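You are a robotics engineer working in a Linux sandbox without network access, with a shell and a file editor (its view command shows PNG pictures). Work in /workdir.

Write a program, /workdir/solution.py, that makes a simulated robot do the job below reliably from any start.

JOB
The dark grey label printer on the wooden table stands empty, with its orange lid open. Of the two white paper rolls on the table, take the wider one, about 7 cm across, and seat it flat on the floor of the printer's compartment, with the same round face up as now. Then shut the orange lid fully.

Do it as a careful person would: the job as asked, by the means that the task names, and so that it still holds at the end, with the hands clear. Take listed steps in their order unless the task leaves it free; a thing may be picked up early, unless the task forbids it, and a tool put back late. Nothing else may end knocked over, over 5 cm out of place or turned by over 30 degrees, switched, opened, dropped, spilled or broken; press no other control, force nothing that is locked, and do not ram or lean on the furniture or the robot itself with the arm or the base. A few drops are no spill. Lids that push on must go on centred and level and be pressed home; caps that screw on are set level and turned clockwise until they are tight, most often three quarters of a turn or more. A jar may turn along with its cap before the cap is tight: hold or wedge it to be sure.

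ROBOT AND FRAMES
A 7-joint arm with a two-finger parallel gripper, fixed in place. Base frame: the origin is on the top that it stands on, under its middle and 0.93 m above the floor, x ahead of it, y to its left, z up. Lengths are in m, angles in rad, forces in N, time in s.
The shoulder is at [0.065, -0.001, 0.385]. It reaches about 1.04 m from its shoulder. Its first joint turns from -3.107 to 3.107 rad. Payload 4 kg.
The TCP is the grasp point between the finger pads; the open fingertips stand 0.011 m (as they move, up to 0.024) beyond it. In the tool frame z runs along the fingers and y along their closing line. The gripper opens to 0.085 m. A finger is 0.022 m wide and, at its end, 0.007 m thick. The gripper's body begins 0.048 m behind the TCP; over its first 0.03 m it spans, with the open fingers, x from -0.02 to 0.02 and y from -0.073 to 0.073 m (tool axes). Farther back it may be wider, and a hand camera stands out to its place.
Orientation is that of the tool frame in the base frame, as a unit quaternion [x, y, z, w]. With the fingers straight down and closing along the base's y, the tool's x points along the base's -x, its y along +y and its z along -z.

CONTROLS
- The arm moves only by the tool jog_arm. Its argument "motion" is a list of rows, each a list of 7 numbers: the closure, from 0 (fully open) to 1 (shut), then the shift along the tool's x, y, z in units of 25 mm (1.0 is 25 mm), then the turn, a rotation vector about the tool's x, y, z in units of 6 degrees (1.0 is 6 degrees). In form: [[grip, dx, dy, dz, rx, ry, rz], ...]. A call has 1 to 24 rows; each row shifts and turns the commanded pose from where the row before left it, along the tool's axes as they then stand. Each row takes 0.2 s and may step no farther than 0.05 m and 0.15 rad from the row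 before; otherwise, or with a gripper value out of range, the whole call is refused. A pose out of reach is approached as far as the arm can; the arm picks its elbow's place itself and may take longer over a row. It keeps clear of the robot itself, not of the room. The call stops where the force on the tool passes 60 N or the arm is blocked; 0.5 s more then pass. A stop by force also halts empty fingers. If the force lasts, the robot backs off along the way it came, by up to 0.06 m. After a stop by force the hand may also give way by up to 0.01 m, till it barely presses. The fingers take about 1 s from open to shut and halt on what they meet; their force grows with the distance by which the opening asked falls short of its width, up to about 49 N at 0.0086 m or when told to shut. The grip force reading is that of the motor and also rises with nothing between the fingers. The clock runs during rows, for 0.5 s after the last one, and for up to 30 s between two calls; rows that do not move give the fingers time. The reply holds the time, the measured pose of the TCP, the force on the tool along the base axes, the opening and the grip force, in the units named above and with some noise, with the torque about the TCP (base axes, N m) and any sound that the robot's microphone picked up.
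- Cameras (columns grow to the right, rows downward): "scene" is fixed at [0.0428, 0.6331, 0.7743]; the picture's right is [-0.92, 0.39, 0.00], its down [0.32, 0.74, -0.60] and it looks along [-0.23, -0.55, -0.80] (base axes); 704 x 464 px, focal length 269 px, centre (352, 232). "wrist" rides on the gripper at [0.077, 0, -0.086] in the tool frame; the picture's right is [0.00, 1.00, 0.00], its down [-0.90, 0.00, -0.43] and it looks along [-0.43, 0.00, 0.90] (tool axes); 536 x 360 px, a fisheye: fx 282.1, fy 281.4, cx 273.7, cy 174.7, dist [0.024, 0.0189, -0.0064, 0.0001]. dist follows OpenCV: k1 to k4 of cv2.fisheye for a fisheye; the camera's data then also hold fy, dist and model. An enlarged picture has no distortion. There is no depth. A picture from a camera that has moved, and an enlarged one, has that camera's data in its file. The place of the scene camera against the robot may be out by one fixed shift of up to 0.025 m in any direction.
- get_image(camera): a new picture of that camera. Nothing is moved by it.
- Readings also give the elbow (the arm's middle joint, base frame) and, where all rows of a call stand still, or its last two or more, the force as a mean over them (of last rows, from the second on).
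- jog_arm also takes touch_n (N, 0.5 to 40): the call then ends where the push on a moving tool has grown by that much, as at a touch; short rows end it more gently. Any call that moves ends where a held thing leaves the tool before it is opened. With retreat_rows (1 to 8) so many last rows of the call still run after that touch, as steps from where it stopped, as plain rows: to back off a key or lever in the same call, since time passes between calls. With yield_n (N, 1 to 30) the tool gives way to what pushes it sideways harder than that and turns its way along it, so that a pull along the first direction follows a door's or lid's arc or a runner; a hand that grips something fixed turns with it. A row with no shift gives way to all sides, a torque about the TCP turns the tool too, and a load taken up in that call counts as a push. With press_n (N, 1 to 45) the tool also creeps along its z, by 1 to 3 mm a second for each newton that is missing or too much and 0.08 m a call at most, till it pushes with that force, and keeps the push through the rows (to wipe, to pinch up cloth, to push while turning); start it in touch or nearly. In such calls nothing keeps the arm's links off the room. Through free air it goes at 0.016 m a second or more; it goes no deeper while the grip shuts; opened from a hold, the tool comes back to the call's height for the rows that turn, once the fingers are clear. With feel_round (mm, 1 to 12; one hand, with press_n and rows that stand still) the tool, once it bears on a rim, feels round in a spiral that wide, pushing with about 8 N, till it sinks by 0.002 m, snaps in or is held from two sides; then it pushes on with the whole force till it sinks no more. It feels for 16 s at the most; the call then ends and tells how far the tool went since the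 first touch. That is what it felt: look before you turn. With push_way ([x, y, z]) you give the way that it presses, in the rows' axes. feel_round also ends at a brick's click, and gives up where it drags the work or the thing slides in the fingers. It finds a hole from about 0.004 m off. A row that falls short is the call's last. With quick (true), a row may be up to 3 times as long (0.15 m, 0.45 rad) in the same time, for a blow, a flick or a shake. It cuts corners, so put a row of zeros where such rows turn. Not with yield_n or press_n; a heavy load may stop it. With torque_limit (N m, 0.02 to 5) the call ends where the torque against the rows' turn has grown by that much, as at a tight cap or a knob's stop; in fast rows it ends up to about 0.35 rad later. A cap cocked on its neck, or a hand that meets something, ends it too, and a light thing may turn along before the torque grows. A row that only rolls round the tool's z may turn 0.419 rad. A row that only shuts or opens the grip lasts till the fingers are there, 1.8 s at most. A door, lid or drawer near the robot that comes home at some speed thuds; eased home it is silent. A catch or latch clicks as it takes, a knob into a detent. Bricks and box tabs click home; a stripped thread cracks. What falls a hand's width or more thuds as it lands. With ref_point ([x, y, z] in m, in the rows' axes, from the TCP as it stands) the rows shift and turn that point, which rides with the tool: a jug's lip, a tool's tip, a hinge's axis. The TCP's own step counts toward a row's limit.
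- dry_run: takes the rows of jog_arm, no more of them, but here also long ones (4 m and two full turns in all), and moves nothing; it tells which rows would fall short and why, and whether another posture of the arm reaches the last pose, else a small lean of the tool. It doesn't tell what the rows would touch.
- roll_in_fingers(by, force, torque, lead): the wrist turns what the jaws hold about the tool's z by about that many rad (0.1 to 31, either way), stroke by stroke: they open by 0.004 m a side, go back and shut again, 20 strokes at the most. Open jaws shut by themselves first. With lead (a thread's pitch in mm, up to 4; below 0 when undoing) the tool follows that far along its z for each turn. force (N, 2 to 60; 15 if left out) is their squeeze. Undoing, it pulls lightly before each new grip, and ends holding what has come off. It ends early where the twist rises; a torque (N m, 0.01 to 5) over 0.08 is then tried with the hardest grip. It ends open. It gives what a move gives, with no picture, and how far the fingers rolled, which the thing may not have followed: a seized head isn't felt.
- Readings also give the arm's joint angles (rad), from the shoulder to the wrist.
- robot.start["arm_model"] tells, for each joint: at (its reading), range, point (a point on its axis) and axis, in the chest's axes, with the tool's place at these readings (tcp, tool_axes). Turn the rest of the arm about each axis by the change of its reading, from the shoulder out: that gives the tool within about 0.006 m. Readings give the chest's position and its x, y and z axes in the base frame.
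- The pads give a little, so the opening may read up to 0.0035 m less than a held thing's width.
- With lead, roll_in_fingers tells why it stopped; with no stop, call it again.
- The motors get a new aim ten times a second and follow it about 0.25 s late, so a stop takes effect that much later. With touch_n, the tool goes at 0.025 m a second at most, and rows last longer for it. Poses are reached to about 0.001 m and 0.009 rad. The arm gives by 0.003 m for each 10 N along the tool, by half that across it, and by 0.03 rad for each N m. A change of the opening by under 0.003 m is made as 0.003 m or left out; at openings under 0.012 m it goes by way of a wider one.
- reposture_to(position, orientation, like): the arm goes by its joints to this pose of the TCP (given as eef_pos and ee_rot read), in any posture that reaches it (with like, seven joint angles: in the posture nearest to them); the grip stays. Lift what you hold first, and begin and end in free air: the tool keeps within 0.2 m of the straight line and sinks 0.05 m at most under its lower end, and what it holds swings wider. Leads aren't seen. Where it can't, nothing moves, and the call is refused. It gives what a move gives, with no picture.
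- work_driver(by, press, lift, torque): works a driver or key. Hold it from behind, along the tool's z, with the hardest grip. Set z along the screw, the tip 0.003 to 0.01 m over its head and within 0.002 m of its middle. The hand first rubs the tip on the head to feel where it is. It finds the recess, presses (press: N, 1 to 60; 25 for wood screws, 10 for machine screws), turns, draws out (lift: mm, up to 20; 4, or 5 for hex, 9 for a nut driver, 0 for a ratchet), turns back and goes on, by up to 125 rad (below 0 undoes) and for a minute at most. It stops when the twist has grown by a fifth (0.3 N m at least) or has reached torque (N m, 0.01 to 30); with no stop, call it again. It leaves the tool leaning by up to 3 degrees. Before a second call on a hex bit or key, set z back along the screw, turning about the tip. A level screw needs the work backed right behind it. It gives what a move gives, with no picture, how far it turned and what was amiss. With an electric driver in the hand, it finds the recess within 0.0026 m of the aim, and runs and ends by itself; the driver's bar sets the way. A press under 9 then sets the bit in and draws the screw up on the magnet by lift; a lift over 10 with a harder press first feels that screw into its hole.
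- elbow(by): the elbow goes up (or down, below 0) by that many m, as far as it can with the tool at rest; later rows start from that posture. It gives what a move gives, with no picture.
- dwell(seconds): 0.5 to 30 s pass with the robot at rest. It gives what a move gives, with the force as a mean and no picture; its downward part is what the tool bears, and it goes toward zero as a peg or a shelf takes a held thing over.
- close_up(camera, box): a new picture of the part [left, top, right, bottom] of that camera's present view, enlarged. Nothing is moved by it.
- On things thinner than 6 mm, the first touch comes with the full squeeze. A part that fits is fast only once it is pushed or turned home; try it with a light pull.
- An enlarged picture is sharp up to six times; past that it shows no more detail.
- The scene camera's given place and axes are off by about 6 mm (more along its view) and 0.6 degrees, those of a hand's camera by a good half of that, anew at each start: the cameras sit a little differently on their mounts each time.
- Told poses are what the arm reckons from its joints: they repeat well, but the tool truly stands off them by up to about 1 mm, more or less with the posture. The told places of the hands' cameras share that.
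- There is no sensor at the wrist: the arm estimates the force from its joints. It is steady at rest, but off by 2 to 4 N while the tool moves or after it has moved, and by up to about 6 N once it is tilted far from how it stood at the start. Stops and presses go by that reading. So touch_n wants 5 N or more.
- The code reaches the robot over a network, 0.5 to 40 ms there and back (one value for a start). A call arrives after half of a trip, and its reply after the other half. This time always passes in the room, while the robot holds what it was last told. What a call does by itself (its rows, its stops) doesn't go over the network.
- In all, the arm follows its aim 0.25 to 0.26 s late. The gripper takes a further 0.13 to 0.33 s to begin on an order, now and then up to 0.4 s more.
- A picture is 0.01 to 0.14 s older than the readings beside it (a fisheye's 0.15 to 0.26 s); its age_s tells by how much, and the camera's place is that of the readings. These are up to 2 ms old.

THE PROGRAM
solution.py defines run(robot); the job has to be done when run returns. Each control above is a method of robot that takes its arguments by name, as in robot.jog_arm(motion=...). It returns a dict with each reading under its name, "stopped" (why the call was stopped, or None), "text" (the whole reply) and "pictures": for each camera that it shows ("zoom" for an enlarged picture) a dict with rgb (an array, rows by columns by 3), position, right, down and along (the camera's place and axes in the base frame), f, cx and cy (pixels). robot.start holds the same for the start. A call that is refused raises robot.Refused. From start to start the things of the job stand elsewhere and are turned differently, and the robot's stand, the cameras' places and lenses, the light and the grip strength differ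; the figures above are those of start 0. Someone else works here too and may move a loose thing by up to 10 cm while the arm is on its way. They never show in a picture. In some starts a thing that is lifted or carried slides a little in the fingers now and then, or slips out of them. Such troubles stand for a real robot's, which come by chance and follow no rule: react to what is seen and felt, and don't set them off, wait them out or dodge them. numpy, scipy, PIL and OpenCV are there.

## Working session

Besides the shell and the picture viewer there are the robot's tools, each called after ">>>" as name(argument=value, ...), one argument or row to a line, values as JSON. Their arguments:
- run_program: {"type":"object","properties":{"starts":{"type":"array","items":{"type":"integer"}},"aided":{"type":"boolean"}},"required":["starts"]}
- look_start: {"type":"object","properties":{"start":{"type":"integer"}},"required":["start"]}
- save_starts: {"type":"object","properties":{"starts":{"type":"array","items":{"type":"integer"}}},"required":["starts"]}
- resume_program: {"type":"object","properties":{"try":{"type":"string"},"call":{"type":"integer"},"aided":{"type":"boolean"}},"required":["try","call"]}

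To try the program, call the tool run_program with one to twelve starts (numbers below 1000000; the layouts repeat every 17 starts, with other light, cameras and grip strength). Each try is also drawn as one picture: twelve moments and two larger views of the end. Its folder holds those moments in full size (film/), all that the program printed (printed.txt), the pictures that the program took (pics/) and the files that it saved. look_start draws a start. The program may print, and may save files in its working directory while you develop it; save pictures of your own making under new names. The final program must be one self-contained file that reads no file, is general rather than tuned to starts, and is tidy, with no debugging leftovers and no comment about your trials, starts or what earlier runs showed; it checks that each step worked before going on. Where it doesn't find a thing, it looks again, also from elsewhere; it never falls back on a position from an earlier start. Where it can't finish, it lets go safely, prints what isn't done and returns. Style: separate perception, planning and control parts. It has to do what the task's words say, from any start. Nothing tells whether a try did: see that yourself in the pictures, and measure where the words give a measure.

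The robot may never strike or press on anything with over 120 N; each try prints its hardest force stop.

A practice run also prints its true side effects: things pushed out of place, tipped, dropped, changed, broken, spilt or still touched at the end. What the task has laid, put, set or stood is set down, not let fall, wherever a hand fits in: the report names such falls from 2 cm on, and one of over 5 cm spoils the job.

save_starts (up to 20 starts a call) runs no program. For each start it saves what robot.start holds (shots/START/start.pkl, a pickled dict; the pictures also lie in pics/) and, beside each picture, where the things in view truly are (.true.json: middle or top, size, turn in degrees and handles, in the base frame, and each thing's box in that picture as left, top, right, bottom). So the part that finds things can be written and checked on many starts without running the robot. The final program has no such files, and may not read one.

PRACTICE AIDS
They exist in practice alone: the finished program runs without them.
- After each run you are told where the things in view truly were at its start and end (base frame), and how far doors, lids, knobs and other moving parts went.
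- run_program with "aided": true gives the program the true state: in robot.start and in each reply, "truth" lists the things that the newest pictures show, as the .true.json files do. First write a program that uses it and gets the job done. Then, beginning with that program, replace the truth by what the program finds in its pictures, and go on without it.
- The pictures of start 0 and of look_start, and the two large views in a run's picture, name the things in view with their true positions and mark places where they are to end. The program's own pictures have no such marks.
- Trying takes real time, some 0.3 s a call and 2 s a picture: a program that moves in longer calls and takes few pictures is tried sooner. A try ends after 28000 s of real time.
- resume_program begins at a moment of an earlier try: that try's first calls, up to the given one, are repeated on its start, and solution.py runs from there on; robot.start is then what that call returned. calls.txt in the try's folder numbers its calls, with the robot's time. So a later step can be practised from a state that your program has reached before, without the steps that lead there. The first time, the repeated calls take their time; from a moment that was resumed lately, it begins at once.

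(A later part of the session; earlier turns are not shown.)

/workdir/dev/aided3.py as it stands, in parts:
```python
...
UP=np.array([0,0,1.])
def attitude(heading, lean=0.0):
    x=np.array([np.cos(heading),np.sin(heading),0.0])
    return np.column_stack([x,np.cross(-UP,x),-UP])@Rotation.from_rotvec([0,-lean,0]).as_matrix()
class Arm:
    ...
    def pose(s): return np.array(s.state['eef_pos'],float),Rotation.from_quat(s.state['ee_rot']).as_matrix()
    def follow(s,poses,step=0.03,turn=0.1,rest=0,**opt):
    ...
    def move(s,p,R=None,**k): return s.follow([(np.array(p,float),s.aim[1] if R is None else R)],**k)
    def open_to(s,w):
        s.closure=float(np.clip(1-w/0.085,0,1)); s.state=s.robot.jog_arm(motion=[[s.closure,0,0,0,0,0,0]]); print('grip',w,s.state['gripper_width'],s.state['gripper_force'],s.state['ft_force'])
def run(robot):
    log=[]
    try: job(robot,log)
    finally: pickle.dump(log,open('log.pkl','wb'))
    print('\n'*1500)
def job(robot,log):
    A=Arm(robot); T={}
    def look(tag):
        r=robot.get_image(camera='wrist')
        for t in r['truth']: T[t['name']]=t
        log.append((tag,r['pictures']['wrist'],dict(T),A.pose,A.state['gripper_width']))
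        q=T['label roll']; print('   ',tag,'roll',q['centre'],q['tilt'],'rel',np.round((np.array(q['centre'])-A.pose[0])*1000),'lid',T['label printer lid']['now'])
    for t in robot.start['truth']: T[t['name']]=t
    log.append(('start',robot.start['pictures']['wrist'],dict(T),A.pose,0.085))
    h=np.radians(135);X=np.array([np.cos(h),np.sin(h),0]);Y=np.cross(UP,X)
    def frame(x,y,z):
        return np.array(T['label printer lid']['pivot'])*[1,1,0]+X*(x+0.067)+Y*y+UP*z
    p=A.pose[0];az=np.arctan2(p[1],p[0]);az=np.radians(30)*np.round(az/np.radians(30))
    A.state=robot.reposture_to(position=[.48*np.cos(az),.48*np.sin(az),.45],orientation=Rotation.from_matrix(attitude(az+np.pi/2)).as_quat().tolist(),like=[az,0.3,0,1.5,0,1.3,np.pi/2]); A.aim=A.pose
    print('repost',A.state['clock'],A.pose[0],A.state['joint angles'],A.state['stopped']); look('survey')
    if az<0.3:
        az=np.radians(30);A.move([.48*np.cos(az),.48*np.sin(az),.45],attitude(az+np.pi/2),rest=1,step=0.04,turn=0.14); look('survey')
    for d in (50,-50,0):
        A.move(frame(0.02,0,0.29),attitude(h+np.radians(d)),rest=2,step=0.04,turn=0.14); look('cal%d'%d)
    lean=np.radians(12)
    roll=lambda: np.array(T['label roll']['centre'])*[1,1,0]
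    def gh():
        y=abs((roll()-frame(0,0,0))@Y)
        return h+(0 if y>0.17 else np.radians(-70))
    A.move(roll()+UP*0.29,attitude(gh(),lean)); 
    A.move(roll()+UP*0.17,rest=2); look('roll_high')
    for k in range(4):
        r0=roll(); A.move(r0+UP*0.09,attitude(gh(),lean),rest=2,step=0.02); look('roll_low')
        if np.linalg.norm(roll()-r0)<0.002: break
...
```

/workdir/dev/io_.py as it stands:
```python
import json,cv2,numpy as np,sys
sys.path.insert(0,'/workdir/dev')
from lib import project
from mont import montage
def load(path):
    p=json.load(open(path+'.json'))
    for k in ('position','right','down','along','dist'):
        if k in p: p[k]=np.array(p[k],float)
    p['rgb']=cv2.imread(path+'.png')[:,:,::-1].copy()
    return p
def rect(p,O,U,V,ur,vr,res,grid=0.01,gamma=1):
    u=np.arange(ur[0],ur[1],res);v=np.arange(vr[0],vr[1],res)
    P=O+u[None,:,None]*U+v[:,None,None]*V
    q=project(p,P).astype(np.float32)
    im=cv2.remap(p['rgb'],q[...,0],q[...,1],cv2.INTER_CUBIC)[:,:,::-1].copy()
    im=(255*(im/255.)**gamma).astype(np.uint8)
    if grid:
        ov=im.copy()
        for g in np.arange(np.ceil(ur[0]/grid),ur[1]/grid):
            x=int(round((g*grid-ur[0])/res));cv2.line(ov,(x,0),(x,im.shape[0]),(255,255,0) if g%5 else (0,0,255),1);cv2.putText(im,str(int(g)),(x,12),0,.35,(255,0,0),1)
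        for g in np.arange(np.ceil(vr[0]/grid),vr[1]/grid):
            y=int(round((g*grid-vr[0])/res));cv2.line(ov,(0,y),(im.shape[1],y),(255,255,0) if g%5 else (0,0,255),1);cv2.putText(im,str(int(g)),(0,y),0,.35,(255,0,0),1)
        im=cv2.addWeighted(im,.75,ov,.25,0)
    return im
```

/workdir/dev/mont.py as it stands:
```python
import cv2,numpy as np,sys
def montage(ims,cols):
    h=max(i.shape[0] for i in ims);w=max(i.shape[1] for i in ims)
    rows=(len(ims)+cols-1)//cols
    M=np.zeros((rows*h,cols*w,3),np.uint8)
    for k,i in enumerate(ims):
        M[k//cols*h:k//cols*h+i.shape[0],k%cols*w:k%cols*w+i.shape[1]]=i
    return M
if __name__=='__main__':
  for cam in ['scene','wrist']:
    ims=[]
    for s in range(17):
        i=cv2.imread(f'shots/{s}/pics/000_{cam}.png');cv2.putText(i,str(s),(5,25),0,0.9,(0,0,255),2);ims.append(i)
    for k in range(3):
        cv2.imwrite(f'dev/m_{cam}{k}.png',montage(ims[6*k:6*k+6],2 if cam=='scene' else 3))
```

>>> run_program(
  starts=[24,31,22,25,30,18,21,23],
  aided=true,
)

```text
start 24: the program ran to its end; ended at 68 s after 51 calls; force stops 0; side effects: none; picture: runs/006_start24/film.png
truly, at the start (base frame, m): label roll middle [0.372, 0.386, 0.026], turned -77.0 degrees; label printer roll well top [0.325, 0.24, 0.05], turned -135.0 degrees; label printer lid middle [0.368, 0.198, 0.182], turned to 79.8 degrees (shut 0.0, open 100.0); label printer print button middle [0.246, 0.263, 0.121], slid to -0.0 (shut 0.0, open 0.003); label printer middle [0.29, 0.276, 0.058], turned -135.0 degrees; label printer plug middle [0.339, 0.057, 0.022], turned -134.0 degrees; label printer cord middle [0.319, 0.141, 0.015]; glass beaker middle [0.495, 0.043, 0.036], turned -125.0 degrees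; glass beaker middle [0.566, 0.127, 0.036], turned -145.0 degrees; mixing beaker middle [0.389, -0.049, 0.048], turned -135.0 degrees; till roll middle [0.544, 0.304, 0.02], turned -135.0 degrees; glass beaker middle [0.636, 0.212, 0.03], turned -135.0 degrees; balance tare button middle [0.607, -0.004, 0.038], slid to -0.0 (shut 0.0, open 0.003); spray flacon middle [0.233, -0.064, 0.037], turned -135.0 degrees
truly, at the end (base frame, m): label roll middle [0.327, 0.24, 0.076], turned -5.0 degrees; label printer lid middle [0.327, 0.239, 0.122], turned to -0.0 degrees (shut 0.0, open 100.0); label printer print button middle [0.246, 0.263, 0.121], slid to -0.0 (shut 0.0, open 0.003); label printer middle [0.29, 0.276, 0.058], turned -135.0 degrees; label printer cord middle [0.319, 0.141, 0.015]; label printer plug middle [0.339, 0.057, 0.022], turned -134.0 degrees; till roll middle [0.544, 0.304, 0.02], turned -135.0 degrees; glass beaker middle [0.495, 0.043, 0.036], turned -125.0 degrees; glass beaker middle [0.566, 0.127, 0.036], turned -145.0 degrees; mixing beaker middle [0.389, -0.049, 0.048], turned -135.0 degrees; glass beaker middle [0.636, 0.212, 0.03], turned -135.0 degrees; spray flacon middle [0.233, -0.064, 0.037], turned -135.0 degrees
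truly, parts that move: label printer lid turns from 0 (shut) to 100 (open) degrees: 79.8 at the start, 0 to 79.8 on the way, -0 at the end; label printer print button slides from 0 (shut) to 3 (open) mm: -0 at the start, -0 to -0 on the way, -0 at the end; balance tare button slides from 0 (shut) to 3 (open) mm: -0 at the start, -0 to -0 on the way, -0 at the end; balance power switch turns from -10 (shut) to 10 (open) degrees: -10 at the start, -10 to -10 on the way, -10 at the end; stirrer heat dial turns from 0 (shut) to 180 (open) degrees: 0 at the start, 0 to 0 on the way, 0 at the end; refractometer power switch turns from -10 (shut) to 10 (open) degrees: -10 at the start, -10 to -10 on the way, -10 at the end
2.0 to [0.2901 0.2765 0.1663] err [-0.4  0.4  4.2] [-0.002  0.005 -0.002] F [-2.9, 1.9, 10.8] w 0.0 47.7 [0.778, 0.511, -0.126, 2.117, 0.117, 0.517, 1.374] None None
t 62.7 to [0.2901 0.2765 0.1648] err [-0.7  0.8  3.8] [-0.004  0.002  0.   ] F [-3.0, 1.8, 11.8] w 0.0 48.3 [0.785, 0.515, -0.12, 2.117, 0.12, 0.511, 1.367] None click
t 63.4 to [0.2901 0.2765 0.1633] err [-0.8  0.8  5.2] [-0.004  0.002  0.   ] F [-2.9, 0.7, 15.2] w 0.0 47.4 [0.787, 0.515, -0.12, 2.117, 0.122, 0.511, 1.367] None None
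t 64.7 to [0.2903 0.2757 0.2   ] err [ 0.1 -0.9 -0.4] [0. 0. 0.] F [-0.2, 1.3, 0.9] w 0.0 46.5 [0.763, 0.443, -0.143, 2.089, 0.11, 0.614, 1.381] None None
    shut_near roll [0.327, 0.24, 0.076] 0 rel [  37.  -35. -124.] lid -0.0
grip 0.085 0.0852 0.0 [-0.2, 1.4, 0.8]
t 68.3 to [0.3186 0.2474 0.29  ] err [ 0.2 -0.6 -0.4] [0. 0. 0.] F [-1.3, 2.0, 1.0] w 0.0852 0.1 [0.616, 0.269, -0.176, 1.963, 0.061, 0.913, 1.538] None None
    shut roll [0.327, 0.24, 0.076] 0 rel [   8.   -7. -214.] lid -0.0

start 31: the program ran to its end; ended at 62 s after 49 calls; force stops 0; side effects: none; picture: runs/006_start31/film.png
truly, at the start (base frame, m): label roll middle [0.375, 0.442, 0.026], turned -155.0 degrees; label printer roll well top [0.325, 0.24, 0.05], turned -135.0 degrees; label printer lid middle [0.368, 0.198, 0.182], turned to 79.8 degrees (shut 0.0, open 100.0); label printer print button middle [0.246, 0.263, 0.121], slid to -0.0 (shut 0.0, open 0.003); label printer middle [0.29, 0.276, 0.058], turned -135.0 degrees
truly, at the end (base frame, m): label printer lid middle [0.327, 0.239, 0.122], turned to -0.0 degrees (shut 0.0, open 100.0); label printer print button middle [0.246, 0.263, 0.121], slid to -0.0 (shut 0.0, open 0.003); label printer middle [0.29, 0.276, 0.058], turned -135.0 degrees; label printer cord middle [0.319, 0.141, 0.015]; label printer plug middle [0.339, 0.057, 0.022], turned -134.0 degrees; till roll middle [0.544, 0.304, 0.02], turned -135.0 degrees; glass beaker middle [0.495, 0.042, 0.036], turned -125.0 degrees; glass beaker middle [0.566, 0.127, 0.036], turned -145.0 degrees; mixing beaker middle [0.389, -0.049, 0.048], turned -135.0 degrees; glass beaker middle [0.636, 0.212, 0.03], turned -135.0 degrees;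 spray flacon middle [0.233, -0.064, 0.037], turned -135.0 degrees
truly, parts that move: label printer lid turns from 0 (shut) to 100 (open) degrees: 79.8 at the start, -0 to 79.8 on the way, -0 at the end; label printer print button slides from 0 (shut) to 3 (open) mm: -0 at the start, -0 to -0 on the way, -0 at the end; balance tare button slides from 0 (shut) to 3 (open) mm: -0 at the start, -0 to -0 on the way, -0 at the end; stirrer heat dial turns from 0 (shut) to 180 (open) degrees: 0 at the start, 0 to 0 on the way, 0 at the end; balance power switch turns from -10 (shut) to 10 (open) degrees: -10 at the start, -10 to -10 on the way, -10 at the end; refractometer power switch turns from -10 (shut) to 10 (open) degrees: -10 at the start, -10 to -10 on the way, -10 at the end
 err [-0.4  0.4  4.6] [-0.003  0.003 -0.   ] F [-0.6, -0.1, 12.2] w 0.0 40.9 [0.944, 0.501, 0.096, 2.122, -0.105, 0.522, 1.587] None None
t 56.1 to [0.289  0.2769 0.1651] err [-0.8  0.7  4.7] [ 0.002  0.004 -0.   ] F [-3.5, 0.2, 13.0] w 0.0 41.0 [0.946, 0.506, 0.096, 2.121, -0.105, 0.52, 1.585] None click
t 56.8 to [0.289  0.2769 0.1636] err [-0.9  0.7  5.4] [-0.001  0.003 -0.   ] F [-3.9, 0.5, 14.2] w 0.0 41.4 [0.948, 0.508, 0.096, 2.122, -0.103, 0.517, 1.583] None None
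t 58.1 to [0.2903 0.2757 0.2   ] err [ 1.3 -0.4 -0.8] [-0.001 -0.002  0.   ] F [0.1, -0.6, 0.7] w 0.0 40.4 [0.948, 0.438, 0.106, 2.093, -0.079, 0.616, 1.567] None None
    shut_near roll [0.327, 0.239, 0.076] 0 rel [  35.  -36. -123.] lid -0.0
grip 0.085 0.0853 0.0 [0.8, -0.2, 0.9]
t 61.7 to [0.3186 0.2474 0.29  ] err [ 0.5 -0.5 -0.2] [ 0.001 -0.003  0.   ] F [2.0, 0.6, -0.1] w 0.0853 0.1 [0.852, 0.26, 0.115, 1.969, -0.038, 0.916, 1.637] None None
    shut roll [0.327, 0.239, 0.076] 0 rel [   8.   -8. -214.] lid -0.0

start 22: the program ran to its end; ended at 33 s after 24 calls; force stops 0; side effects: none; picture: runs/006_start22/film.png
truly, at the start (base frame, m): label roll middle [0.618, 0.542, 0.026], turned 107.0 degrees; label printer roll well top [0.325, 0.24, 0.05], turned -135.0 degrees; label printer lid middle [0.368, 0.198, 0.182], turned to 79.8 degrees (shut 0.0, open 100.0); label printer print button middle [0.246, 0.263, 0.121], slid to -0.0 (shut 0.0, open 0.003); label printer middle [0.29, 0.276, 0.058], turned -135.0 degrees; label printer plug middle [0.339, 0.057, 0.022], turned -134.0 degrees; glass beaker middle [0.566, 0.127, 0.036], turned -145.0 degrees; glass beaker middle [0.495, 0.043, 0.036], turned -125.0 degrees; label printer cord middle [0.319, 0.141, 0.015]; till roll middle [0.544, 0.304, 0.02], turned -135.0 degrees; mixing beaker middle [0.389, -0.049, 0.048], turned -135.0 degrees; glass beaker middle [0.636, 0.212, 0.03], turned -135.0 degrees; balance tare button middle [0.607, -0.004, 0.038], slid to -0.0 (shut 0.0, open 0.003)
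truly, at the end (base frame, m): label roll middle [0.616, 0.541, 0.026], turned 109.0 degrees; label printer roll well top [0.325, 0.24, 0.05], turned -135.0 degrees; label printer lid middle [0.368, 0.198, 0.182], turned to 79.8 degrees (shut 0.0, open 100.0); label printer print button middle [0.246, 0.263, 0.121], slid to -0.0 (shut 0.0, open 0.003); label printer middle [0.29, 0.276, 0.058], turned -135.0 degrees; till roll middle [0.544, 0.304, 0.02], turned -135.0 degrees; label printer cord middle [0.319, 0.141, 0.015]; glass beaker middle [0.566, 0.127, 0.036], turned -145.0 degrees; label printer plug middle [0.339, 0.057, 0.022], turned -134.0 degrees; glass beaker middle [0.636, 0.212, 0.03], turned -135.0 degrees; glass beaker middle [0.495, 0.043, 0.036], turned -125.0 degrees; blotter stand middle [0.7, 0.361, 0.02], turned -135.0 degrees; mixing beaker middle [0.389, -0.049, 0.048], turned -135.0 degrees
truly, parts that move: label printer lid turns from 0 (shut) to 100 (open) degrees: 79.8 at the start, 79.8 to 79.8 on the way, 79.8 at the end; label printer print button slides from 0 (shut) to 3 (open) mm: -0 at the start, -0 to -0 on the way, -0 at the end; balance tare button slides from 0 (shut) to 3 (open) mm: -0 at the start, -0 to -0 on the way, -0 at the end; balance power switch turns from -10 (shut) to 10 (open) degrees: -10 at the start, -10 to -10 on the way, -10 at the end; stirrer heat dial turns from 0 (shut) to 180 (open) degrees: 0 at the start, 0 to 0 on the way, 0 at the end
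ed pose now lies on the row's line, as far along as the tool got None
    roll_at roll [0.618, 0.542, 0.026] 0 rel [ 57.  41. -37.] lid 79.8
grip 0.062 0.0632 3.4 [0.4, 2.0, 7.6]
    gripped roll [0.617, 0.542, 0.027] 2 rel [ 54.  36. -43.] lid 79.8
t 25.4 to [0.5607 0.5009 0.2   ] err [ 0.  -0.1 -1. ] [0. 0. 0.] F [-1.0, -0.6, 0.1] w 0.0624 0.0 [0.857, 1.197, -0.005, 0.483, 0.175, 1.456, 1.473] None None
    lifted roll [0.616, 0.541, 0.026] 0 rel [  55.   40. -173.] lid 79.8
t 29.6 to [0.3256 0.2404 0.2   ] err [ 0.4  0.1 -0.1] [ 0.001 -0.003  0.001] F [-1.2, 1.3, 1.0] w 0.0624 0.1 [0.948, 0.454, 0.047, 2.091, 0.319, 0.648, 1.19] None None
    over roll [0.616, 0.541, 0.026] 0 rel [ 290.  301. -174.] lid 79.8
grip 0.085 0.0853 0.0 [-1.2, 1.4, 1.0]
t 32.6 to [0.3893 0.3182 0.29  ] err [ 0.9  0.4 -0.7] [ 0.001 -0.003  0.001] F [0.3, 0.2, -0.6] w 0.0853 0.1 [0.92, 0.483, 0.019, 1.642, 0.232, 1.054, 1.333] None None
    lost roll [0.616, 0.541, 0.026] 0 rel [ 226.  222. -263.] lid 79.8

start 25: the program ran to its end; ended at 34 s after 24 calls; force stops 0; side effects: none; picture: runs/006_start25/film.png
truly, at the start (base frame, m): label roll middle [0.552, 0.66, 0.026], turned 168.0 degrees; label printer roll well top [0.361, 0.276, 0.05], turned -135.0 degrees; label printer lid middle [0.403, 0.234, 0.182], turned to 79.8 degrees (shut 0.0, open 100.0); label printer print button middle [0.281, 0.298, 0.121], slid to -0.0 (shut 0.0, open 0.003)
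truly, at the end (base frame, m): label roll middle [0.552, 0.66, 0.026], turned 168.0 degrees; label printer roll well top [0.361, 0.276, 0.05], turned -135.0 degrees; label printer lid middle [0.403, 0.234, 0.182], turned to 79.8 degrees (shut 0.0, open 100.0); label printer print button middle [0.281, 0.298, 0.121], slid to -0.0 (shut 0.0, open 0.003); label printer middle [0.325, 0.311, 0.058], turned -135.0 degrees; label printer cord middle [0.354, 0.176, 0.015]; label printer plug middle [0.374, 0.092, 0.022], turned -134.0 degrees; glass beaker middle [0.53, 0.078, 0.036], turned -125.0 degrees; till roll middle [0.58, 0.34, 0.02], turned -135.0 degrees; glass beaker middle [0.601, 0.163, 0.036], turned -145.0 degrees; mixing beaker middle [0.424, -0.014, 0.048], turned -135.0 degrees; spray flacon middle [0.269, -0.028, 0.037], turned -135.0 degrees; glass beaker middle [0.672, 0.248, 0.03], turned -135.0 degrees; balance tare button middle [0.642, 0.031, 0.038], slid to -0.0 (shut 0.0, open 0.003); stirrer heat dial middle [0.329, -0.117, 0.038], turned to 0.0 degrees (shut 0.0, open 180.0)
truly, parts that move: label printer lid turns from 0 (shut) to 100 (open) degrees: 79.8 at the start, 79.8 to 79.8 on the way, 79.8 at the end; label printer print button slides from 0 (shut) to 3 (open) mm: -0 at the start, -0 to -0 on the way, -0 at the end; stirrer speed dial turns from 0 (shut) to 180 (open) degrees: 0 at the start, 0 to 0 on the way, 0 at the end; balance tare button slides from 0 (shut) to 3 (open) mm: -0 at the start, -0 to -0 on the way, -0 at the end; refractometer power switch turns from -10 (shut) to 10 (open) degrees: -10 at the start, -10 to -10 on the way, -10 at the end; stirrer heat dial turns from 0 (shut) to 180 (open) degrees: 0 at the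 start, 0 to 0 on the way, 0 at the end
.01, 0.538, 0.168, 1.248, 1.316] None None
    roll_at roll [0.552, 0.66, 0.026] 0 rel [ 70.  97. -24.] lid 79.8
grip 0.062 0.0624 0.0 [0.6, -0.9, 0.4]
    gripped roll [0.552, 0.66, 0.026] 0 rel [ 70.  97. -24.] lid 79.8
t 25.9 to [0.552 0.66  0.2  ] err [ -63.6 -104.7    2. ] [-0.01   0.062 -0.003] F [-0.3, 0.9, -1.3] w 0.0624 0.1 [0.972, 1.203, -0.024, 0.459, 0.171, 1.501, 1.365] None None
    lifted roll [0.552, 0.66, 0.026] 0 rel [  64.  105. -176.] lid 79.8
t 30.9 to [0.3606 0.2754 0.2   ] err [ -63.5 -105.4  -10. ] [-0.01   0.062 -0.004] F [-1.0, 0.9, 0.3] w 0.0624 0.0 [0.806, 0.358, 0.038, 2.332, 0.309, 0.459, 1.316] None None
    over roll [0.552, 0.66, 0.026] 0 rel [ 255.  490. -164.] lid 79.8
grip 0.085 0.0852 0.0 [-1.0, 1.0, 0.2]
t 34.2 to [0.4243 0.3532 0.29  ] err [ -60.4 -110.2   -8.9] [-0.01   0.062 -0.004] F [-1.0, 1.3, -1.8] w 0.0852 0.1 [0.787, 0.333, -0.002, 1.908, 0.192, 0.901, 1.452] None None
    lost roll [0.552, 0.66, 0.026] 0 rel [ 188.  417. -255.] lid 79.8

start 30: the program ran to its end; ended at 33 s after 24 calls; force stops 0; side effects: none; picture: runs/006_start30/film.png
truly, at the start (base frame, m): label roll middle [0.659, 0.518, 0.026], turned 138.0 degrees; label printer roll well top [0.325, 0.24, 0.05], turned -135.0 degrees; label printer lid middle [0.368, 0.198, 0.182], turned to 79.8 degrees (shut 0.0, open 100.0); label printer print button middle [0.246, 0.263, 0.121], slid to -0.0 (shut 0.0, open 0.003); label printer middle [0.29, 0.276, 0.058], turned -135.0 degrees
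truly, at the end (base frame, m): label roll middle [0.661, 0.519, 0.026], turned 137.0 degrees; label printer roll well top [0.325, 0.24, 0.05], turned -135.0 degrees; label printer lid middle [0.368, 0.198, 0.182], turned to 79.8 degrees (shut 0.0, open 100.0); label printer print button middle [0.246, 0.263, 0.121], slid to -0.0 (shut 0.0, open 0.003); label printer middle [0.29, 0.276, 0.058], turned -135.0 degrees; till roll middle [0.544, 0.304, 0.02], turned -135.0 degrees; label printer cord middle [0.319, 0.141, 0.015]; glass beaker middle [0.566, 0.127, 0.036], turned -145.0 degrees; label printer plug middle [0.339, 0.057, 0.022], turned -134.0 degrees; glass beaker middle [0.636, 0.212, 0.03], turned -135.0 degrees; glass beaker middle [0.495, 0.043, 0.036], turned -125.0 degrees; blotter stand middle [0.7, 0.361, 0.02], turned -135.0 degrees; mixing beaker middle [0.389, -0.049, 0.048], turned -135.0 degrees
truly, parts that move: label printer lid turns from 0 (shut) to 100 (open) degrees: 79.8 at the start, 79.8 to 79.8 on the way, 79.8 at the end; label printer print button slides from 0 (shut) to 3 (open) mm: -0 at the start, -0 to -0 on the way, -0 at the end; balance power switch turns from -10 (shut) to 10 (open) degrees: -10 at the start, -10 to -10 on the way, -10 at the end; balance tare button slides from 0 (shut) to 3 (open) mm: -0 at the start, -0 to -0 on the way, -0 at the end; stirrer heat dial turns from 0 (shut) to 180 (open) degrees: 0 at the start, 0 to 0 on the way, 0 at the end
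 lies on the row's line, as far along as the tool got None
    roll_at roll [0.66, 0.518, 0.026] 0 rel [ 72.  45. -30.] lid 79.8
grip 0.062 0.0624 0.1 [0.5, 1.1, 0.0]
    gripped roll [0.661, 0.519, 0.026] 0 rel [ 73.  46. -29.] lid 79.8
t 25.8 to [0.5881 0.4731 0.2   ] err [0.3 0.6 0.1] [-0.002  0.001  0.   ] F [-1.5, -1.1, -0.8] w 0.0624 0.0 [0.81, 1.197, 0.031, 0.476, 0.145, 1.457, 1.539] None None
    lifted roll [0.661, 0.519, 0.026] 0 rel [  73.   45. -174.] lid 79.8
t 30.0 to [0.3256 0.2404 0.2   ] err [-0.2  0.4 -0.5] [-0.    -0.001  0.001] F [-0.4, 0.0, -1.3] w 0.0624 0.2 [0.979, 0.454, 0.087, 2.093, 0.29, 0.641, 1.218] None None
    over roll [0.661, 0.519, 0.026] 0 rel [ 336.  278. -174.] lid 79.8
grip 0.085 0.0852 0.0 [-0.4, 0.0, -1.3]
t 33.3 to [0.3893 0.3182 0.29  ] err [ 0.2  0.4 -0.8] [ 0.002 -0.001  0.   ] F [-0.5, -0.9, 0.4] w 0.0852 0.1 [0.951, 0.482, 0.065, 1.646, 0.208, 1.049, 1.356] None None
    lost roll [0.661, 0.519, 0.026] 0 rel [ 272.  200. -263.] lid 79.8

start 18: the program ran to its end; ended at 33 s after 26 calls; force stops 0; side effects: none; picture: runs/006_start18/film.png
truly, at the start (base frame, m): label roll middle [0.471, 0.424, 0.026], turned 82.0 degrees; label printer roll well top [0.29, 0.205, 0.05], turned -135.0 degrees; label printer lid middle [0.332, 0.163, 0.182], turned to 79.8 degrees (shut 0.0, open 100.0); label printer print button middle [0.211, 0.228, 0.121], slid to -0.0 (shut 0.0, open 0.003); label printer middle [0.255, 0.24, 0.058], turned -135.0 degrees
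truly, at the end (base frame, m): label roll middle [0.503, 0.489, 0.026], turned 77.0 degrees; label printer roll well top [0.29, 0.205, 0.05], turned -135.0 degrees; label printer lid middle [0.332, 0.163, 0.182], turned to 79.8 degrees (shut 0.0, open 100.0); label printer print button middle [0.211, 0.228, 0.121], slid to -0.0 (shut 0.0, open 0.003); label printer middle [0.255, 0.24, 0.058], turned -135.0 degrees; till roll middle [0.509, 0.269, 0.02], turned -135.0 degrees; label printer cord middle [0.284, 0.105, 0.015]; glass beaker middle [0.53, 0.092, 0.036], turned -145.0 degrees; label printer plug middle [0.303, 0.022, 0.022], turned -134.0 degrees; glass beaker middle [0.601, 0.177, 0.03], turned -135.0 degrees; glass beaker middle [0.46, 0.007, 0.036], turned -125.0 degrees; blotter stand middle [0.665, 0.325, 0.02], turned -135.0 degrees; mixing beaker middle [0.354, -0.085, 0.048], turned -135.0 degrees
truly, parts that move: label printer lid turns from 0 (shut) to 100 (open) degrees: 79.8 at the start, 79.8 to 79.8 on the way, 79.8 at the end; label printer print button slides from 0 (shut) to 3 (open) mm: -0 at the start, -0 to -0 on the way, -0 at the end; balance power switch turns from -10 (shut) to 10 (open) degrees: -10 at the start, -10 to -10 on the way, -10 at the end; balance tare button slides from 0 (shut) to 3 (open) mm: -0 at the start, -0 to -0 on the way, -0 at the end; stirrer heat dial turns from 0 (shut) to 180 (open) degrees: 0 at the start, 0 to 0 on the way, 0 at the end
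 [0.504, 0.49, 0.026] 0 rel [  1.   1. -22.] lid 79.8
grip 0.062 0.0712 43.8 [0.5, 1.0, 0.8]
    gripped roll [0.503, 0.49, 0.026] 0 rel [ -0.   1. -22.] lid 79.8
t 25.4 to [0.504 0.49  0.2  ] err [  0.   -1.5 -58.5] [0.001 0.005 0.009] F [1.5, 0.9, 2.2] w 0.0619 0.1 [0.979, 1.114, 0.15, 0.871, 0.073, 1.187, 1.408] stopped in row 6: the held thing left the tool; the commanded pose is now the measured one None
    lifted roll [0.503, 0.489, 0.026] 0 rel [  -1.    1. -115.] lid 79.8
t 29.7 to [0.2896 0.2054 0.2   ] err [ 0.1 -0.1 -0.6] [-0.    -0.001  0.001] F [1.9, -0.1, 1.4] w 0.0619 0.1 [1.1, 0.38, 0.211, 2.251, 0.248, 0.557, 1.239] None None
    over roll [0.503, 0.489, 0.026] 0 rel [ 213.  284. -173.] lid 79.8
grip 0.085 0.0851 0.1 [1.8, 0.2, 2.0]
t 33.0 to [0.3533 0.2832 0.29  ] err [ 0.3 -0.2 -0.5] [-0.    -0.001  0.001] F [-0.3, 0.4, 2.5] w 0.0851 0.1 [1.061, 0.38, 0.19, 1.817, 0.168, 0.979, 1.375] None None
    lost roll [0.503, 0.489, 0.026] 0 rel [ 149.  206. -263.] lid 79.8

start 21: the program ran to its end; ended at 33 s after 28 calls; force stops 0; side effects: none; picture: runs/006_start21/film.png
truly, at the start (base frame, m): label roll middle [0.445, 0.378, 0.026], turned 131.0 degrees; label printer roll well top [0.325, 0.24, 0.05], turned -135.0 degrees; label printer lid middle [0.368, 0.198, 0.182], turned to 79.8 degrees (shut 0.0, open 100.0); label printer print button middle [0.246, 0.263, 0.121], slid to -0.0 (shut 0.0, open 0.003)
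truly, at the end (base frame, m): label roll middle [0.397, 0.412, 0.026], turned 127.0 degrees; label printer roll well top [0.325, 0.24, 0.05], turned -135.0 degrees; label printer lid middle [0.368, 0.198, 0.182], turned to 79.8 degrees (shut 0.0, open 100.0); label printer print button middle [0.246, 0.263, 0.121], slid to -0.0 (shut 0.0, open 0.003); label printer middle [0.29, 0.276, 0.058], turned -135.0 degrees; till roll middle [0.544, 0.304, 0.02], turned -135.0 degrees; glass beaker middle [0.566, 0.127, 0.036], turned -145.0 degrees; label printer plug middle [0.339, 0.057, 0.022], turned -134.0 degrees; glass beaker middle [0.636, 0.212, 0.03], turned -135.0 degrees; glass beaker middle [0.495, 0.043, 0.036], turned -125.0 degrees; blotter stand middle [0.7, 0.361, 0.02], turned -135.0 degrees; mixing beaker middle [0.389, -0.049, 0.048], turned -135.0 degrees
truly, parts that move: label printer lid turns from 0 (shut) to 100 (open) degrees: 79.8 at the start, 79.8 to 79.8 on the way, 79.8 at the end; label printer print button slides from 0 (shut) to 3 (open) mm: -0 at the start, -0 to -0 on the way, -0 at the end; balance tare button slides from 0 (shut) to 3 (open) mm: -0 at the start, -0 to -0 on the way, -0 at the end; refractometer power switch turns from -10 (shut) to 10 (open) degrees: -10 at the start, -10 to -10 on the way, -10 at the end; refractometer read button slides from 0 (shut) to 3 (open) mm: -0 at the start, -0 to -0 on the way, -0 at the end; balance power switch turns from -10 (shut) to 10 (open) degrees: -10 at the start, -10 to -10 on the way, -10 at the end; stirrer heat dial turns from 0 (shut) to 180 (open) degrees: 0 at the start, 0 to 0 on the way, 0 at the end
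6, 0.026] 0 rel [  2.   2. -21.] lid 79.8
grip 0.062 0.0716 36.4 [0.7, -0.5, 1.0]
    gripped roll [0.398, 0.414, 0.026] 0 rel [ -0.  -1. -22.] lid 79.8
t 27.0 to [0.4   0.416 0.2  ] err [ -0.9  -1.2 -16.7] [ 0.003  0.002 -0.002] F [0.7, 0.5, -0.6] w 0.0624 0.2 [0.892, 0.805, -0.192, 1.438, 0.405, 1.0, 1.093] stopped in row 8: the held thing left the tool; the commanded pose is now the measured one None
    lifted roll [0.397, 0.412, 0.026] 0 rel [  -2.   -3. -157.] lid 79.8
t 30.3 to [0.3256 0.2404 0.2   ] err [0.1 0.6 0.5] [-0.    -0.001 -0.001] F [0.1, -1.8, -2.2] w 0.0624 0.1 [0.77, 0.466, -0.192, 2.084, 0.473, 0.689, 1.033] None None
    over roll [0.397, 0.412, 0.026] 0 rel [  71.  171. -175.] lid 79.8
grip 0.085 0.0852 0.0 [1.8, -0.6, -1.0]
t 33.5 to [0.3893 0.3182 0.29  ] err [-0.4  0.3 -0.2] [ 0.001 -0.002 -0.001] F [0.1, -0.8, -0.5] w 0.0852 0.1 [0.737, 0.497, -0.253, 1.637, 0.372, 1.089, 1.21] None None
    lost roll [0.397, 0.412, 0.026] 0 rel [   8.   93. -264.] lid 79.8

start 23: the program ran to its end; ended at 30 s after 24 calls; force stops 0; side effects: none; picture: runs/006_start23/film.png
truly, at the start (base frame, m): label roll middle [0.42, 0.529, 0.026], turned -134.0 degrees; label printer roll well top [0.325, 0.24, 0.05], turned -135.0 degrees; label printer lid middle [0.368, 0.198, 0.182], turned to 79.8 degrees (shut 0.0, open 100.0); label printer print button middle [0.246, 0.263, 0.121], slid to -0.0 (shut 0.0, open 0.003); label printer middle [0.29, 0.276, 0.058], turned -135.0 degrees
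truly, at the end (base frame, m): label roll middle [0.422, 0.531, 0.026], turned -127.0 degrees; label printer roll well top [0.325, 0.24, 0.05], turned -135.0 degrees; label printer lid middle [0.368, 0.198, 0.182], turned to 79.8 degrees (shut 0.0, open 100.0); label printer print button middle [0.246, 0.263, 0.121], slid to -0.0 (shut 0.0, open 0.003); label printer middle [0.29, 0.276, 0.058], turned -135.0 degrees; till roll middle [0.544, 0.304, 0.02], turned -135.0 degrees; glass beaker middle [0.566, 0.127, 0.036], turned -145.0 degrees; label printer plug middle [0.339, 0.057, 0.022], turned -134.0 degrees; glass beaker middle [0.636, 0.212, 0.03], turned -135.0 degrees; glass beaker middle [0.495, 0.043, 0.036], turned -125.0 degrees; blotter stand middle [0.7, 0.361, 0.02], turned -135.0 degrees; mixing beaker middle [0.389, -0.049, 0.048], turned -135.0 degrees
truly, parts that move: label printer lid turns from 0 (shut) to 100 (open) degrees: 79.8 at the start, 79.8 to 79.8 on the way, 79.8 at the end; label printer print button slides from 0 (shut) to 3 (open) mm: -0 at the start, -0 to -0 on the way, -0 at the end; balance tare button slides from 0 (shut) to 3 (open) mm: -0 at the start, -0 to -0 on the way, -0 at the end; stirrer heat dial turns from 0 (shut) to 180 (open) degrees: 0 at the start, 0 to 0 on the way, 0 at the end; balance power switch turns from -10 (shut) to 10 (open) degrees: -10 at the start, -10 to -10 on the way, -10 at the end
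29, 0.026] 0 rel [  1.  -0. -22.] lid 79.8
grip 0.062 0.0722 38.0 [-0.3, -0.1, 2.1]
    gripped roll [0.42, 0.53, 0.026] 0 rel [ -0.   1. -22.] lid 79.8
t 22.3 to [0.42  0.529 0.2  ] err [  0.    0.3 -55. ] [-0.     0.004  0.005] F [-0.3, 0.7, -0.1] w 0.0625 0.0 [1.119, 1.079, 0.138, 0.939, 0.084, 1.183, 1.267] stopped in row 6: the held thing left the tool; the commanded pose is now the measured one None
    lifted roll [0.422, 0.531, 0.026] 0 rel [   2.    2. -119.] lid 79.8
t 26.5 to [0.3256 0.2404 0.2   ] err [ 0.4 -0.4 -0.2] [-0.     0.004  0.005] F [-1.2, 1.9, 0.5] w 0.0625 0.0 [1.035, 0.454, 0.169, 2.098, 0.225, 0.628, 1.285] None None
    over roll [0.422, 0.531, 0.026] 0 rel [  96.  291. -174.] lid 79.8
grip 0.085 0.0851 0.0 [-1.3, 1.6, 0.8]
t 29.8 to [0.3893 0.3182 0.29  ] err [ 0.2 -0.3  0.5] [-0.003  0.005 -0.004] F [0.3, -0.3, 0.1] w 0.0851 0.1 [1.009, 0.476, 0.155, 1.651, 0.155, 1.04, 1.41] None None
    lost roll [0.422, 0.531, 0.026] 0 rel [  32.  213. -264.] lid 79.8
```

```bash
cd /workdir; python3 - <<'E'
s=open('dev/aided3.py').read()
s=s[:s.index('def run(robot)')]
s+='''
def run(robot):
    log=[]
    try: job(robot,log)
    finally: pickle.dump(log,open('log.pkl','wb'))
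    print('.'*3000)
def job(robot,log):
    A=Arm(robot); T={}
    def look(tag):
        r=robot.get_image(camera='wrist')
        for t in r['truth']: T[t['name']]=t
        log.append((tag,r['pictures']['wrist'],dict(T),A.pose,A.state['gripper_width']))
        q=T['label roll']; print('   ',tag,'roll',q['centre'],q['tilt'],'rel',np.round((np.array(q['centre'])-A.pose[0])*1000),A.state['gripper_width'])
    for t in robot.start['truth']: T[t['name']]=t
    h=np.radians(135);lean=np.radians(12)
    roll=lambda: np.array(T['label roll']['centre'])*[1,1,0]
    A.move(roll()+UP*0.32,attitude(h,lean)); 
    A.move(roll()+UP*0.17,rest=2); look('roll_high')
    for depth,w in [(0.028,0.0),(0.048,0.062),(0.048,0.062)]:
        for k in range(4):
            r0=roll(); A.move(r0+UP*0.09,rest=2,step=0.02); look('roll_low')
            if np.linalg.norm(roll()-r0)<0.002: break
        A.move(roll()+UP*depth,step=0.008,rest=1,touch_n=7)
        A.open_to(w); look('gripped')
        base=A.aim[0]
        ok=A.move(base+UP*0.15,step=0.02,rest=1); look('lifted')
        if ok:
            ok=A.follow([(base+[0.05,0.05,0.15],A.aim[1]),(base+[0,0,0.15],A.aim[1])]*2,step=0.015); look('carried')
        if ok:
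            A.move(base+UP*0.02,step=0.01,touch_n=6);A.move(base-UP*0.003,step=0.003,touch_n=6)
        A.open_to(0.085)
        A.move(base+UP*0.1,rest=1); look('roll_high')
'''
open('solution.py','w').write(s)
E
```

```text
(no output)
```

>>> run_program(
  starts=[18,21,23],
  aided=true,
)

```text
start 18: the program ran to its end; ended at 49 s after 37 calls; force stops 0; side effects: none; picture: runs/007_start18/film.png
truly, at the start (base frame, m): label roll middle [0.471, 0.424, 0.026], turned 82.0 degrees; label printer roll well top [0.29, 0.205, 0.05], turned -135.0 degrees; label printer lid middle [0.332, 0.163, 0.182], turned to 79.8 degrees (shut 0.0, open 100.0); label printer print button middle [0.211, 0.228, 0.121], slid to -0.0 (shut 0.0, open 0.003); label printer middle [0.255, 0.24, 0.058], turned -135.0 degrees
truly, at the end (base frame, m): label roll middle [0.458, 0.429, 0.026], turned 79.0 degrees; label printer lid middle [0.332, 0.163, 0.182], turned to 79.8 degrees (shut 0.0, open 100.0); till roll middle [0.509, 0.269, 0.02], turned -135.0 degrees; blotter stand middle [0.665, 0.325, 0.02], turned -135.0 degrees; label printer middle [0.255, 0.24, 0.058], turned -135.0 degrees; glass beaker middle [0.601, 0.177, 0.03], turned -135.0 degrees; label printer print button middle [0.211, 0.228, 0.121], slid to -0.0 (shut 0.0, open 0.003); glass beaker middle [0.53, 0.092, 0.036], turned -145.0 degrees; label printer cord middle [0.284, 0.105, 0.015]; blotter glass middle [0.718, 0.138, 0.038], turned -135.0 degrees; glass beaker middle [0.46, 0.007, 0.036], turned -125.0 degrees; balance power switch middle [0.647, 0.037, 0.037], turned to -10.0 degrees (shut -10.0, open 10.0)
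truly, parts that move: label printer lid turns from 0 (shut) to 100 (open) degrees: 79.8 at the start, 79.8 to 79.8 on the way, 79.8 at the end; label printer print button slides from 0 (shut) to 3 (open) mm: -0 at the start, -0 to -0 on the way, -0 at the end; balance power switch turns from -10 (shut) to 10 (open) degrees: -10 at the start, -10 to -10 on the way, -10 at the end
................................................................................................................................................................................................................................................................................................................................................................................................................................................................................................................................................................................................................................................................................................................................................................................................................................................................................................................................................................................................................................................................................................................................................................................................................................................................................................................................................................................................................................................................................................................................................................................................................................................................................................................................................................................................................................................................................................................................................................................................................................................................................................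...................................................................................................................................................................................................................................................................................................................................................................................................................................................................................................

start 21: the program ran to its end; ended at 66 s after 45 calls; force stops 0; side effects: none; picture: runs/007_start21/film.png
truly, at the start (base frame, m): label roll middle [0.445, 0.378, 0.026], turned 131.0 degrees; label printer roll well top [0.325, 0.24, 0.05], turned -135.0 degrees; label printer lid middle [0.368, 0.198, 0.182], turned to 79.8 degrees (shut 0.0, open 100.0); label printer print button middle [0.246, 0.263, 0.121], slid to -0.0 (shut 0.0, open 0.003)
truly, at the end (base frame, m): label roll middle [0.41, 0.35, 0.026], turned 113.0 degrees; label printer roll well top [0.325, 0.24, 0.05], turned -135.0 degrees; label printer lid middle [0.368, 0.198, 0.182], turned to 79.8 degrees (shut 0.0, open 100.0); label printer middle [0.29, 0.275, 0.058], turned -135.0 degrees; label printer print button middle [0.246, 0.263, 0.121], slid to -0.0 (shut 0.0, open 0.003); till roll middle [0.544, 0.304, 0.02], turned -135.0 degrees; glass beaker middle [0.636, 0.212, 0.03], turned -135.0 degrees; glass beaker middle [0.566, 0.127, 0.036], turned -145.0 degrees; blotter stand middle [0.7, 0.361, 0.02], turned -135.0 degrees; glass beaker middle [0.495, 0.043, 0.036], turned -125.0 degrees; blotter strip middle [0.757, 0.155, 0.071], turned -138.0 degrees; balance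 power switch middle [0.683, 0.073, 0.037], turned to -10.0 degrees (shut -10.0, open 10.0); blotter glass middle [0.753, 0.173, 0.038], turned -135.0 degrees; blotter strip middle [0.766, 0.161, 0.067], turned -135.0 degrees; blotter strip middle [0.772, 0.169, 0.071], turned -132.0 degrees; mixing beaker middle [0.389, -0.049, 0.048], turned -135.0 degrees
truly, parts that move: label printer lid turns from 0 (shut) to 100 (open) degrees: 79.8 at the start, 79.8 to 79.8 on the way, 79.8 at the end; label printer print button slides from 0 (shut) to 3 (open) mm: -0 at the start, -0 to -0 on the way, -0 at the end; balance power switch turns from -10 (shut) to 10 (open) degrees: -10 at the start, -10 to -10 on the way, -10 at the end; balance tare button slides from 0 (shut) to 3 (open) mm: -0 at the start, -0 to -0 on the way, -0 at the end
.........................................................................................................................................................................................................................................................................................................................................................................................................................................................................................................................................................................................................................................................................................................................................................................................................................................................................................................................................................................................................................................................................................................................................................................................................................................................................................................................................................................................................................................................................................................................................................................................................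..........................................................................................................................................................................................................................................................................................................................................................................................................................................................................................................................................................................................................................................................................................................................................................................................................................................................................................................................................................................................

start 23: the program ran to its end; ended at 48 s after 37 calls; force stops 0; side effects: none; picture: runs/007_start23/film.png
truly, at the start (base frame, m): label roll middle [0.42, 0.529, 0.026], turned -134.0 degrees; label printer roll well top [0.325, 0.24, 0.05], turned -135.0 degrees; label printer lid middle [0.368, 0.198, 0.182], turned to 79.8 degrees (shut 0.0, open 100.0); label printer print button middle [0.246, 0.263, 0.121], slid to -0.0 (shut 0.0, open 0.003); label printer middle [0.29, 0.276, 0.058], turned -135.0 degrees
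truly, at the end (base frame, m): label roll middle [0.417, 0.527, 0.026], turned -132.0 degrees; label printer lid middle [0.368, 0.198, 0.182], turned to 79.8 degrees (shut 0.0, open 100.0); till roll middle [0.544, 0.304, 0.02], turned -135.0 degrees; label printer middle [0.29, 0.276, 0.058], turned -135.0 degrees; label printer print button middle [0.246, 0.263, 0.121], slid to -0.0 (shut 0.0, open 0.003); blotter stand middle [0.7, 0.361, 0.02], turned -135.0 degrees; glass beaker middle [0.636, 0.212, 0.03], turned -135.0 degrees; glass beaker middle [0.566, 0.127, 0.036], turned -145.0 degrees
truly, parts that move: label printer lid turns from 0 (shut) to 100 (open) degrees: 79.8 at the start, 79.8 to 79.8 on the way, 79.8 at the end; label printer print button slides from 0 (shut) to 3 (open) mm: -0 at the start, -0 to -0 on the way, -0 at the end
........................................................................................................................................................................................................................................................................................................................................................................................................................................................................................................................................................................................................................................................................................................................................................................................................................................................................................................................................................................................................................................................................................................................................................................................................................................................................................................................................................................................................................................................................................................................................................................................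...........................................................................................................................................................................................................................................................................................................................................................................................................................................................................................................................................................................................................................................................................................................................................................................................................................................................................................................................................................................................................
```

```bash
cd /workdir; for d in runs/007_*; do echo $d; grep -E 'gripped|lifted|carried|left the' $d/printed.txt | cut -c1-90,170-260; done
```

```text
runs/007_start18
    gripped roll [0.471, 0.424, 0.026] 0 rel [-1. -0. -3.] 0.0712
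t 13.3 to [0.471 0.424 0.178] err [  0.1   0.  -25.1] [-0.002  0.002 -0.006] F [2.2, -0.6,n row 7: the held thing left the tool; the commanded pose is now the measured one None
    lifted roll [0.457, 0.428, 0.026] 0 rel [ -14.    4. -127.] 0.0333
    gripped roll [0.457, 0.428, 0.026] 0 rel [ -0.  -0. -22.] 0.0709
t 23.6 to [0.457 0.428 0.198] err [  0.9  -0.2 -62.2] [-0.002  0.001  0.   ] F [2.1, -0.4, row 5: the held thing left the tool; the commanded pose is now the measured one None
    lifted roll [0.458, 0.428, 0.026] 0 rel [   0.    0. -110.] 0.0623
    gripped roll [0.458, 0.429, 0.026] 0 rel [ -1.   1. -22.] 0.0705
    lifted roll [0.458, 0.428, 0.176] 0 rel [  0.   1. -22.] 0.0705
    carried roll [0.458, 0.428, 0.177] 0 rel [  0.   0. -22.] 0.0705
runs/007_start21
    gripped roll [0.445, 0.377, 0.026] 0 rel [-1. -1. -2.] 0.0716
    lifted roll [0.446, 0.377, 0.175] 0 rel [ 0. -1. -3.] 0.0716
t 18.0 to [0.445 0.378 0.178] err [21.7 20.6 -0.7] [-0.002  0.     0.001] F [0.5, 0.9, -0.8: the held thing left the tool; the commanded pose is now the measured one thud
    carried roll [0.484, 0.418, 0.026] 0 rel [  17.   19. -151.] 0.012
    gripped roll [0.41, 0.35, 0.026] 0 rel [  0.   0. -51.] 0.062
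    lifted roll [0.41, 0.35, 0.026] 0 rel [   1.    1. -200.] 0.062
    carried roll [0.41, 0.35, 0.026] 0 rel [   0.    0. -200.] 0.062
    gripped roll [0.41, 0.35, 0.026] 0 rel [  2.   1. -56.] 0.062
    lifted roll [0.41, 0.35, 0.026] 0 rel [   3.    2. -205.] 0.062
    carried roll [0.41, 0.35, 0.026] 0 rel [   2.    2. -206.] 0.062
runs/007_start23
    gripped roll [0.42, 0.529, 0.026] 0 rel [-1.  1. -3.] 0.0722
    lifted roll [0.42, 0.529, 0.175] 0 rel [-1.  1. -3.] 0.0722
    carried roll [0.42, 0.53, 0.175] 0 rel [ 0.  2. -3.] 0.0722
    gripped roll [0.42, 0.529, 0.026] 0 rel [  0.   1. -22.] 0.0722
t 36.1 to [0.42  0.529 0.198] err [ -0.4  -1.  -63.6] [0.001 0.002 0.002] F [-0.7, 2.0, 0.5: the held thing left the tool; the commanded pose is now the measured one None
    lifted roll [0.415, 0.524, 0.026] 0 rel [  -5.   -4. -108.] 0.0625
    gripped roll [0.415, 0.524, 0.026] 0 rel [  0.  -0. -22.] 0.0722
t 45.6 to [0.415 0.524 0.198] err [ -0.7  -0.3 -48.3] [-0.    -0.    -0.002] F [-0.1, -0.4 row 6: the held thing left the tool; the commanded pose is now the measured one None
    lifted roll [0.417, 0.527, 0.026] 0 rel [   3.    3. -124.] 0.0625
```

```bash
cd /workdir; cat > dev/data.py <<'E'
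import pickle,glob,numpy as np
def logs(pat='runs/00[567]_*'):
    for d in sorted(glob.glob('/workdir/'+pat)):
        try: yield d.split('/')[-1],pickle.load(open(d+'/log.pkl','rb'))
        except FileNotFoundError: pass
def well(T):
    p=np.array(T['label printer lid']['pivot'][:2])
    k=np.round((p[0]-0.3728)/0.03536)
    return np.array([0.32527+k*0.03536,0.24042+k*0.03536])
E
python3 - <<'E'
import sys;sys.path.insert(0,'/workdir/dev')
from io_ import *
from data import *
X=np.array([-1,1,0])/2**.5;Y=np.cross([0,0,1.],X)
ims=[]
for n,L in logs('runs/00[56]_*'):
    for e in L:
        if e[0] in('cal0',) or (e[0] in('cal50','cal-50') and n in('006_start24','006_start18')):
            W=np.append(well(e[2]),0.115)
            i=rect(e[1],W,-Y,-X,(-.1,.1),(-.16,.12),.0006,grid=0.01);cv2.putText(i,n[4:]+e[0],(25,35),0,.6,(0,0,255),2);ims.append(i)
cv2.imwrite('/workdir/dev/a.png',montage(ims,5))
E
```

```text
(no output)
```

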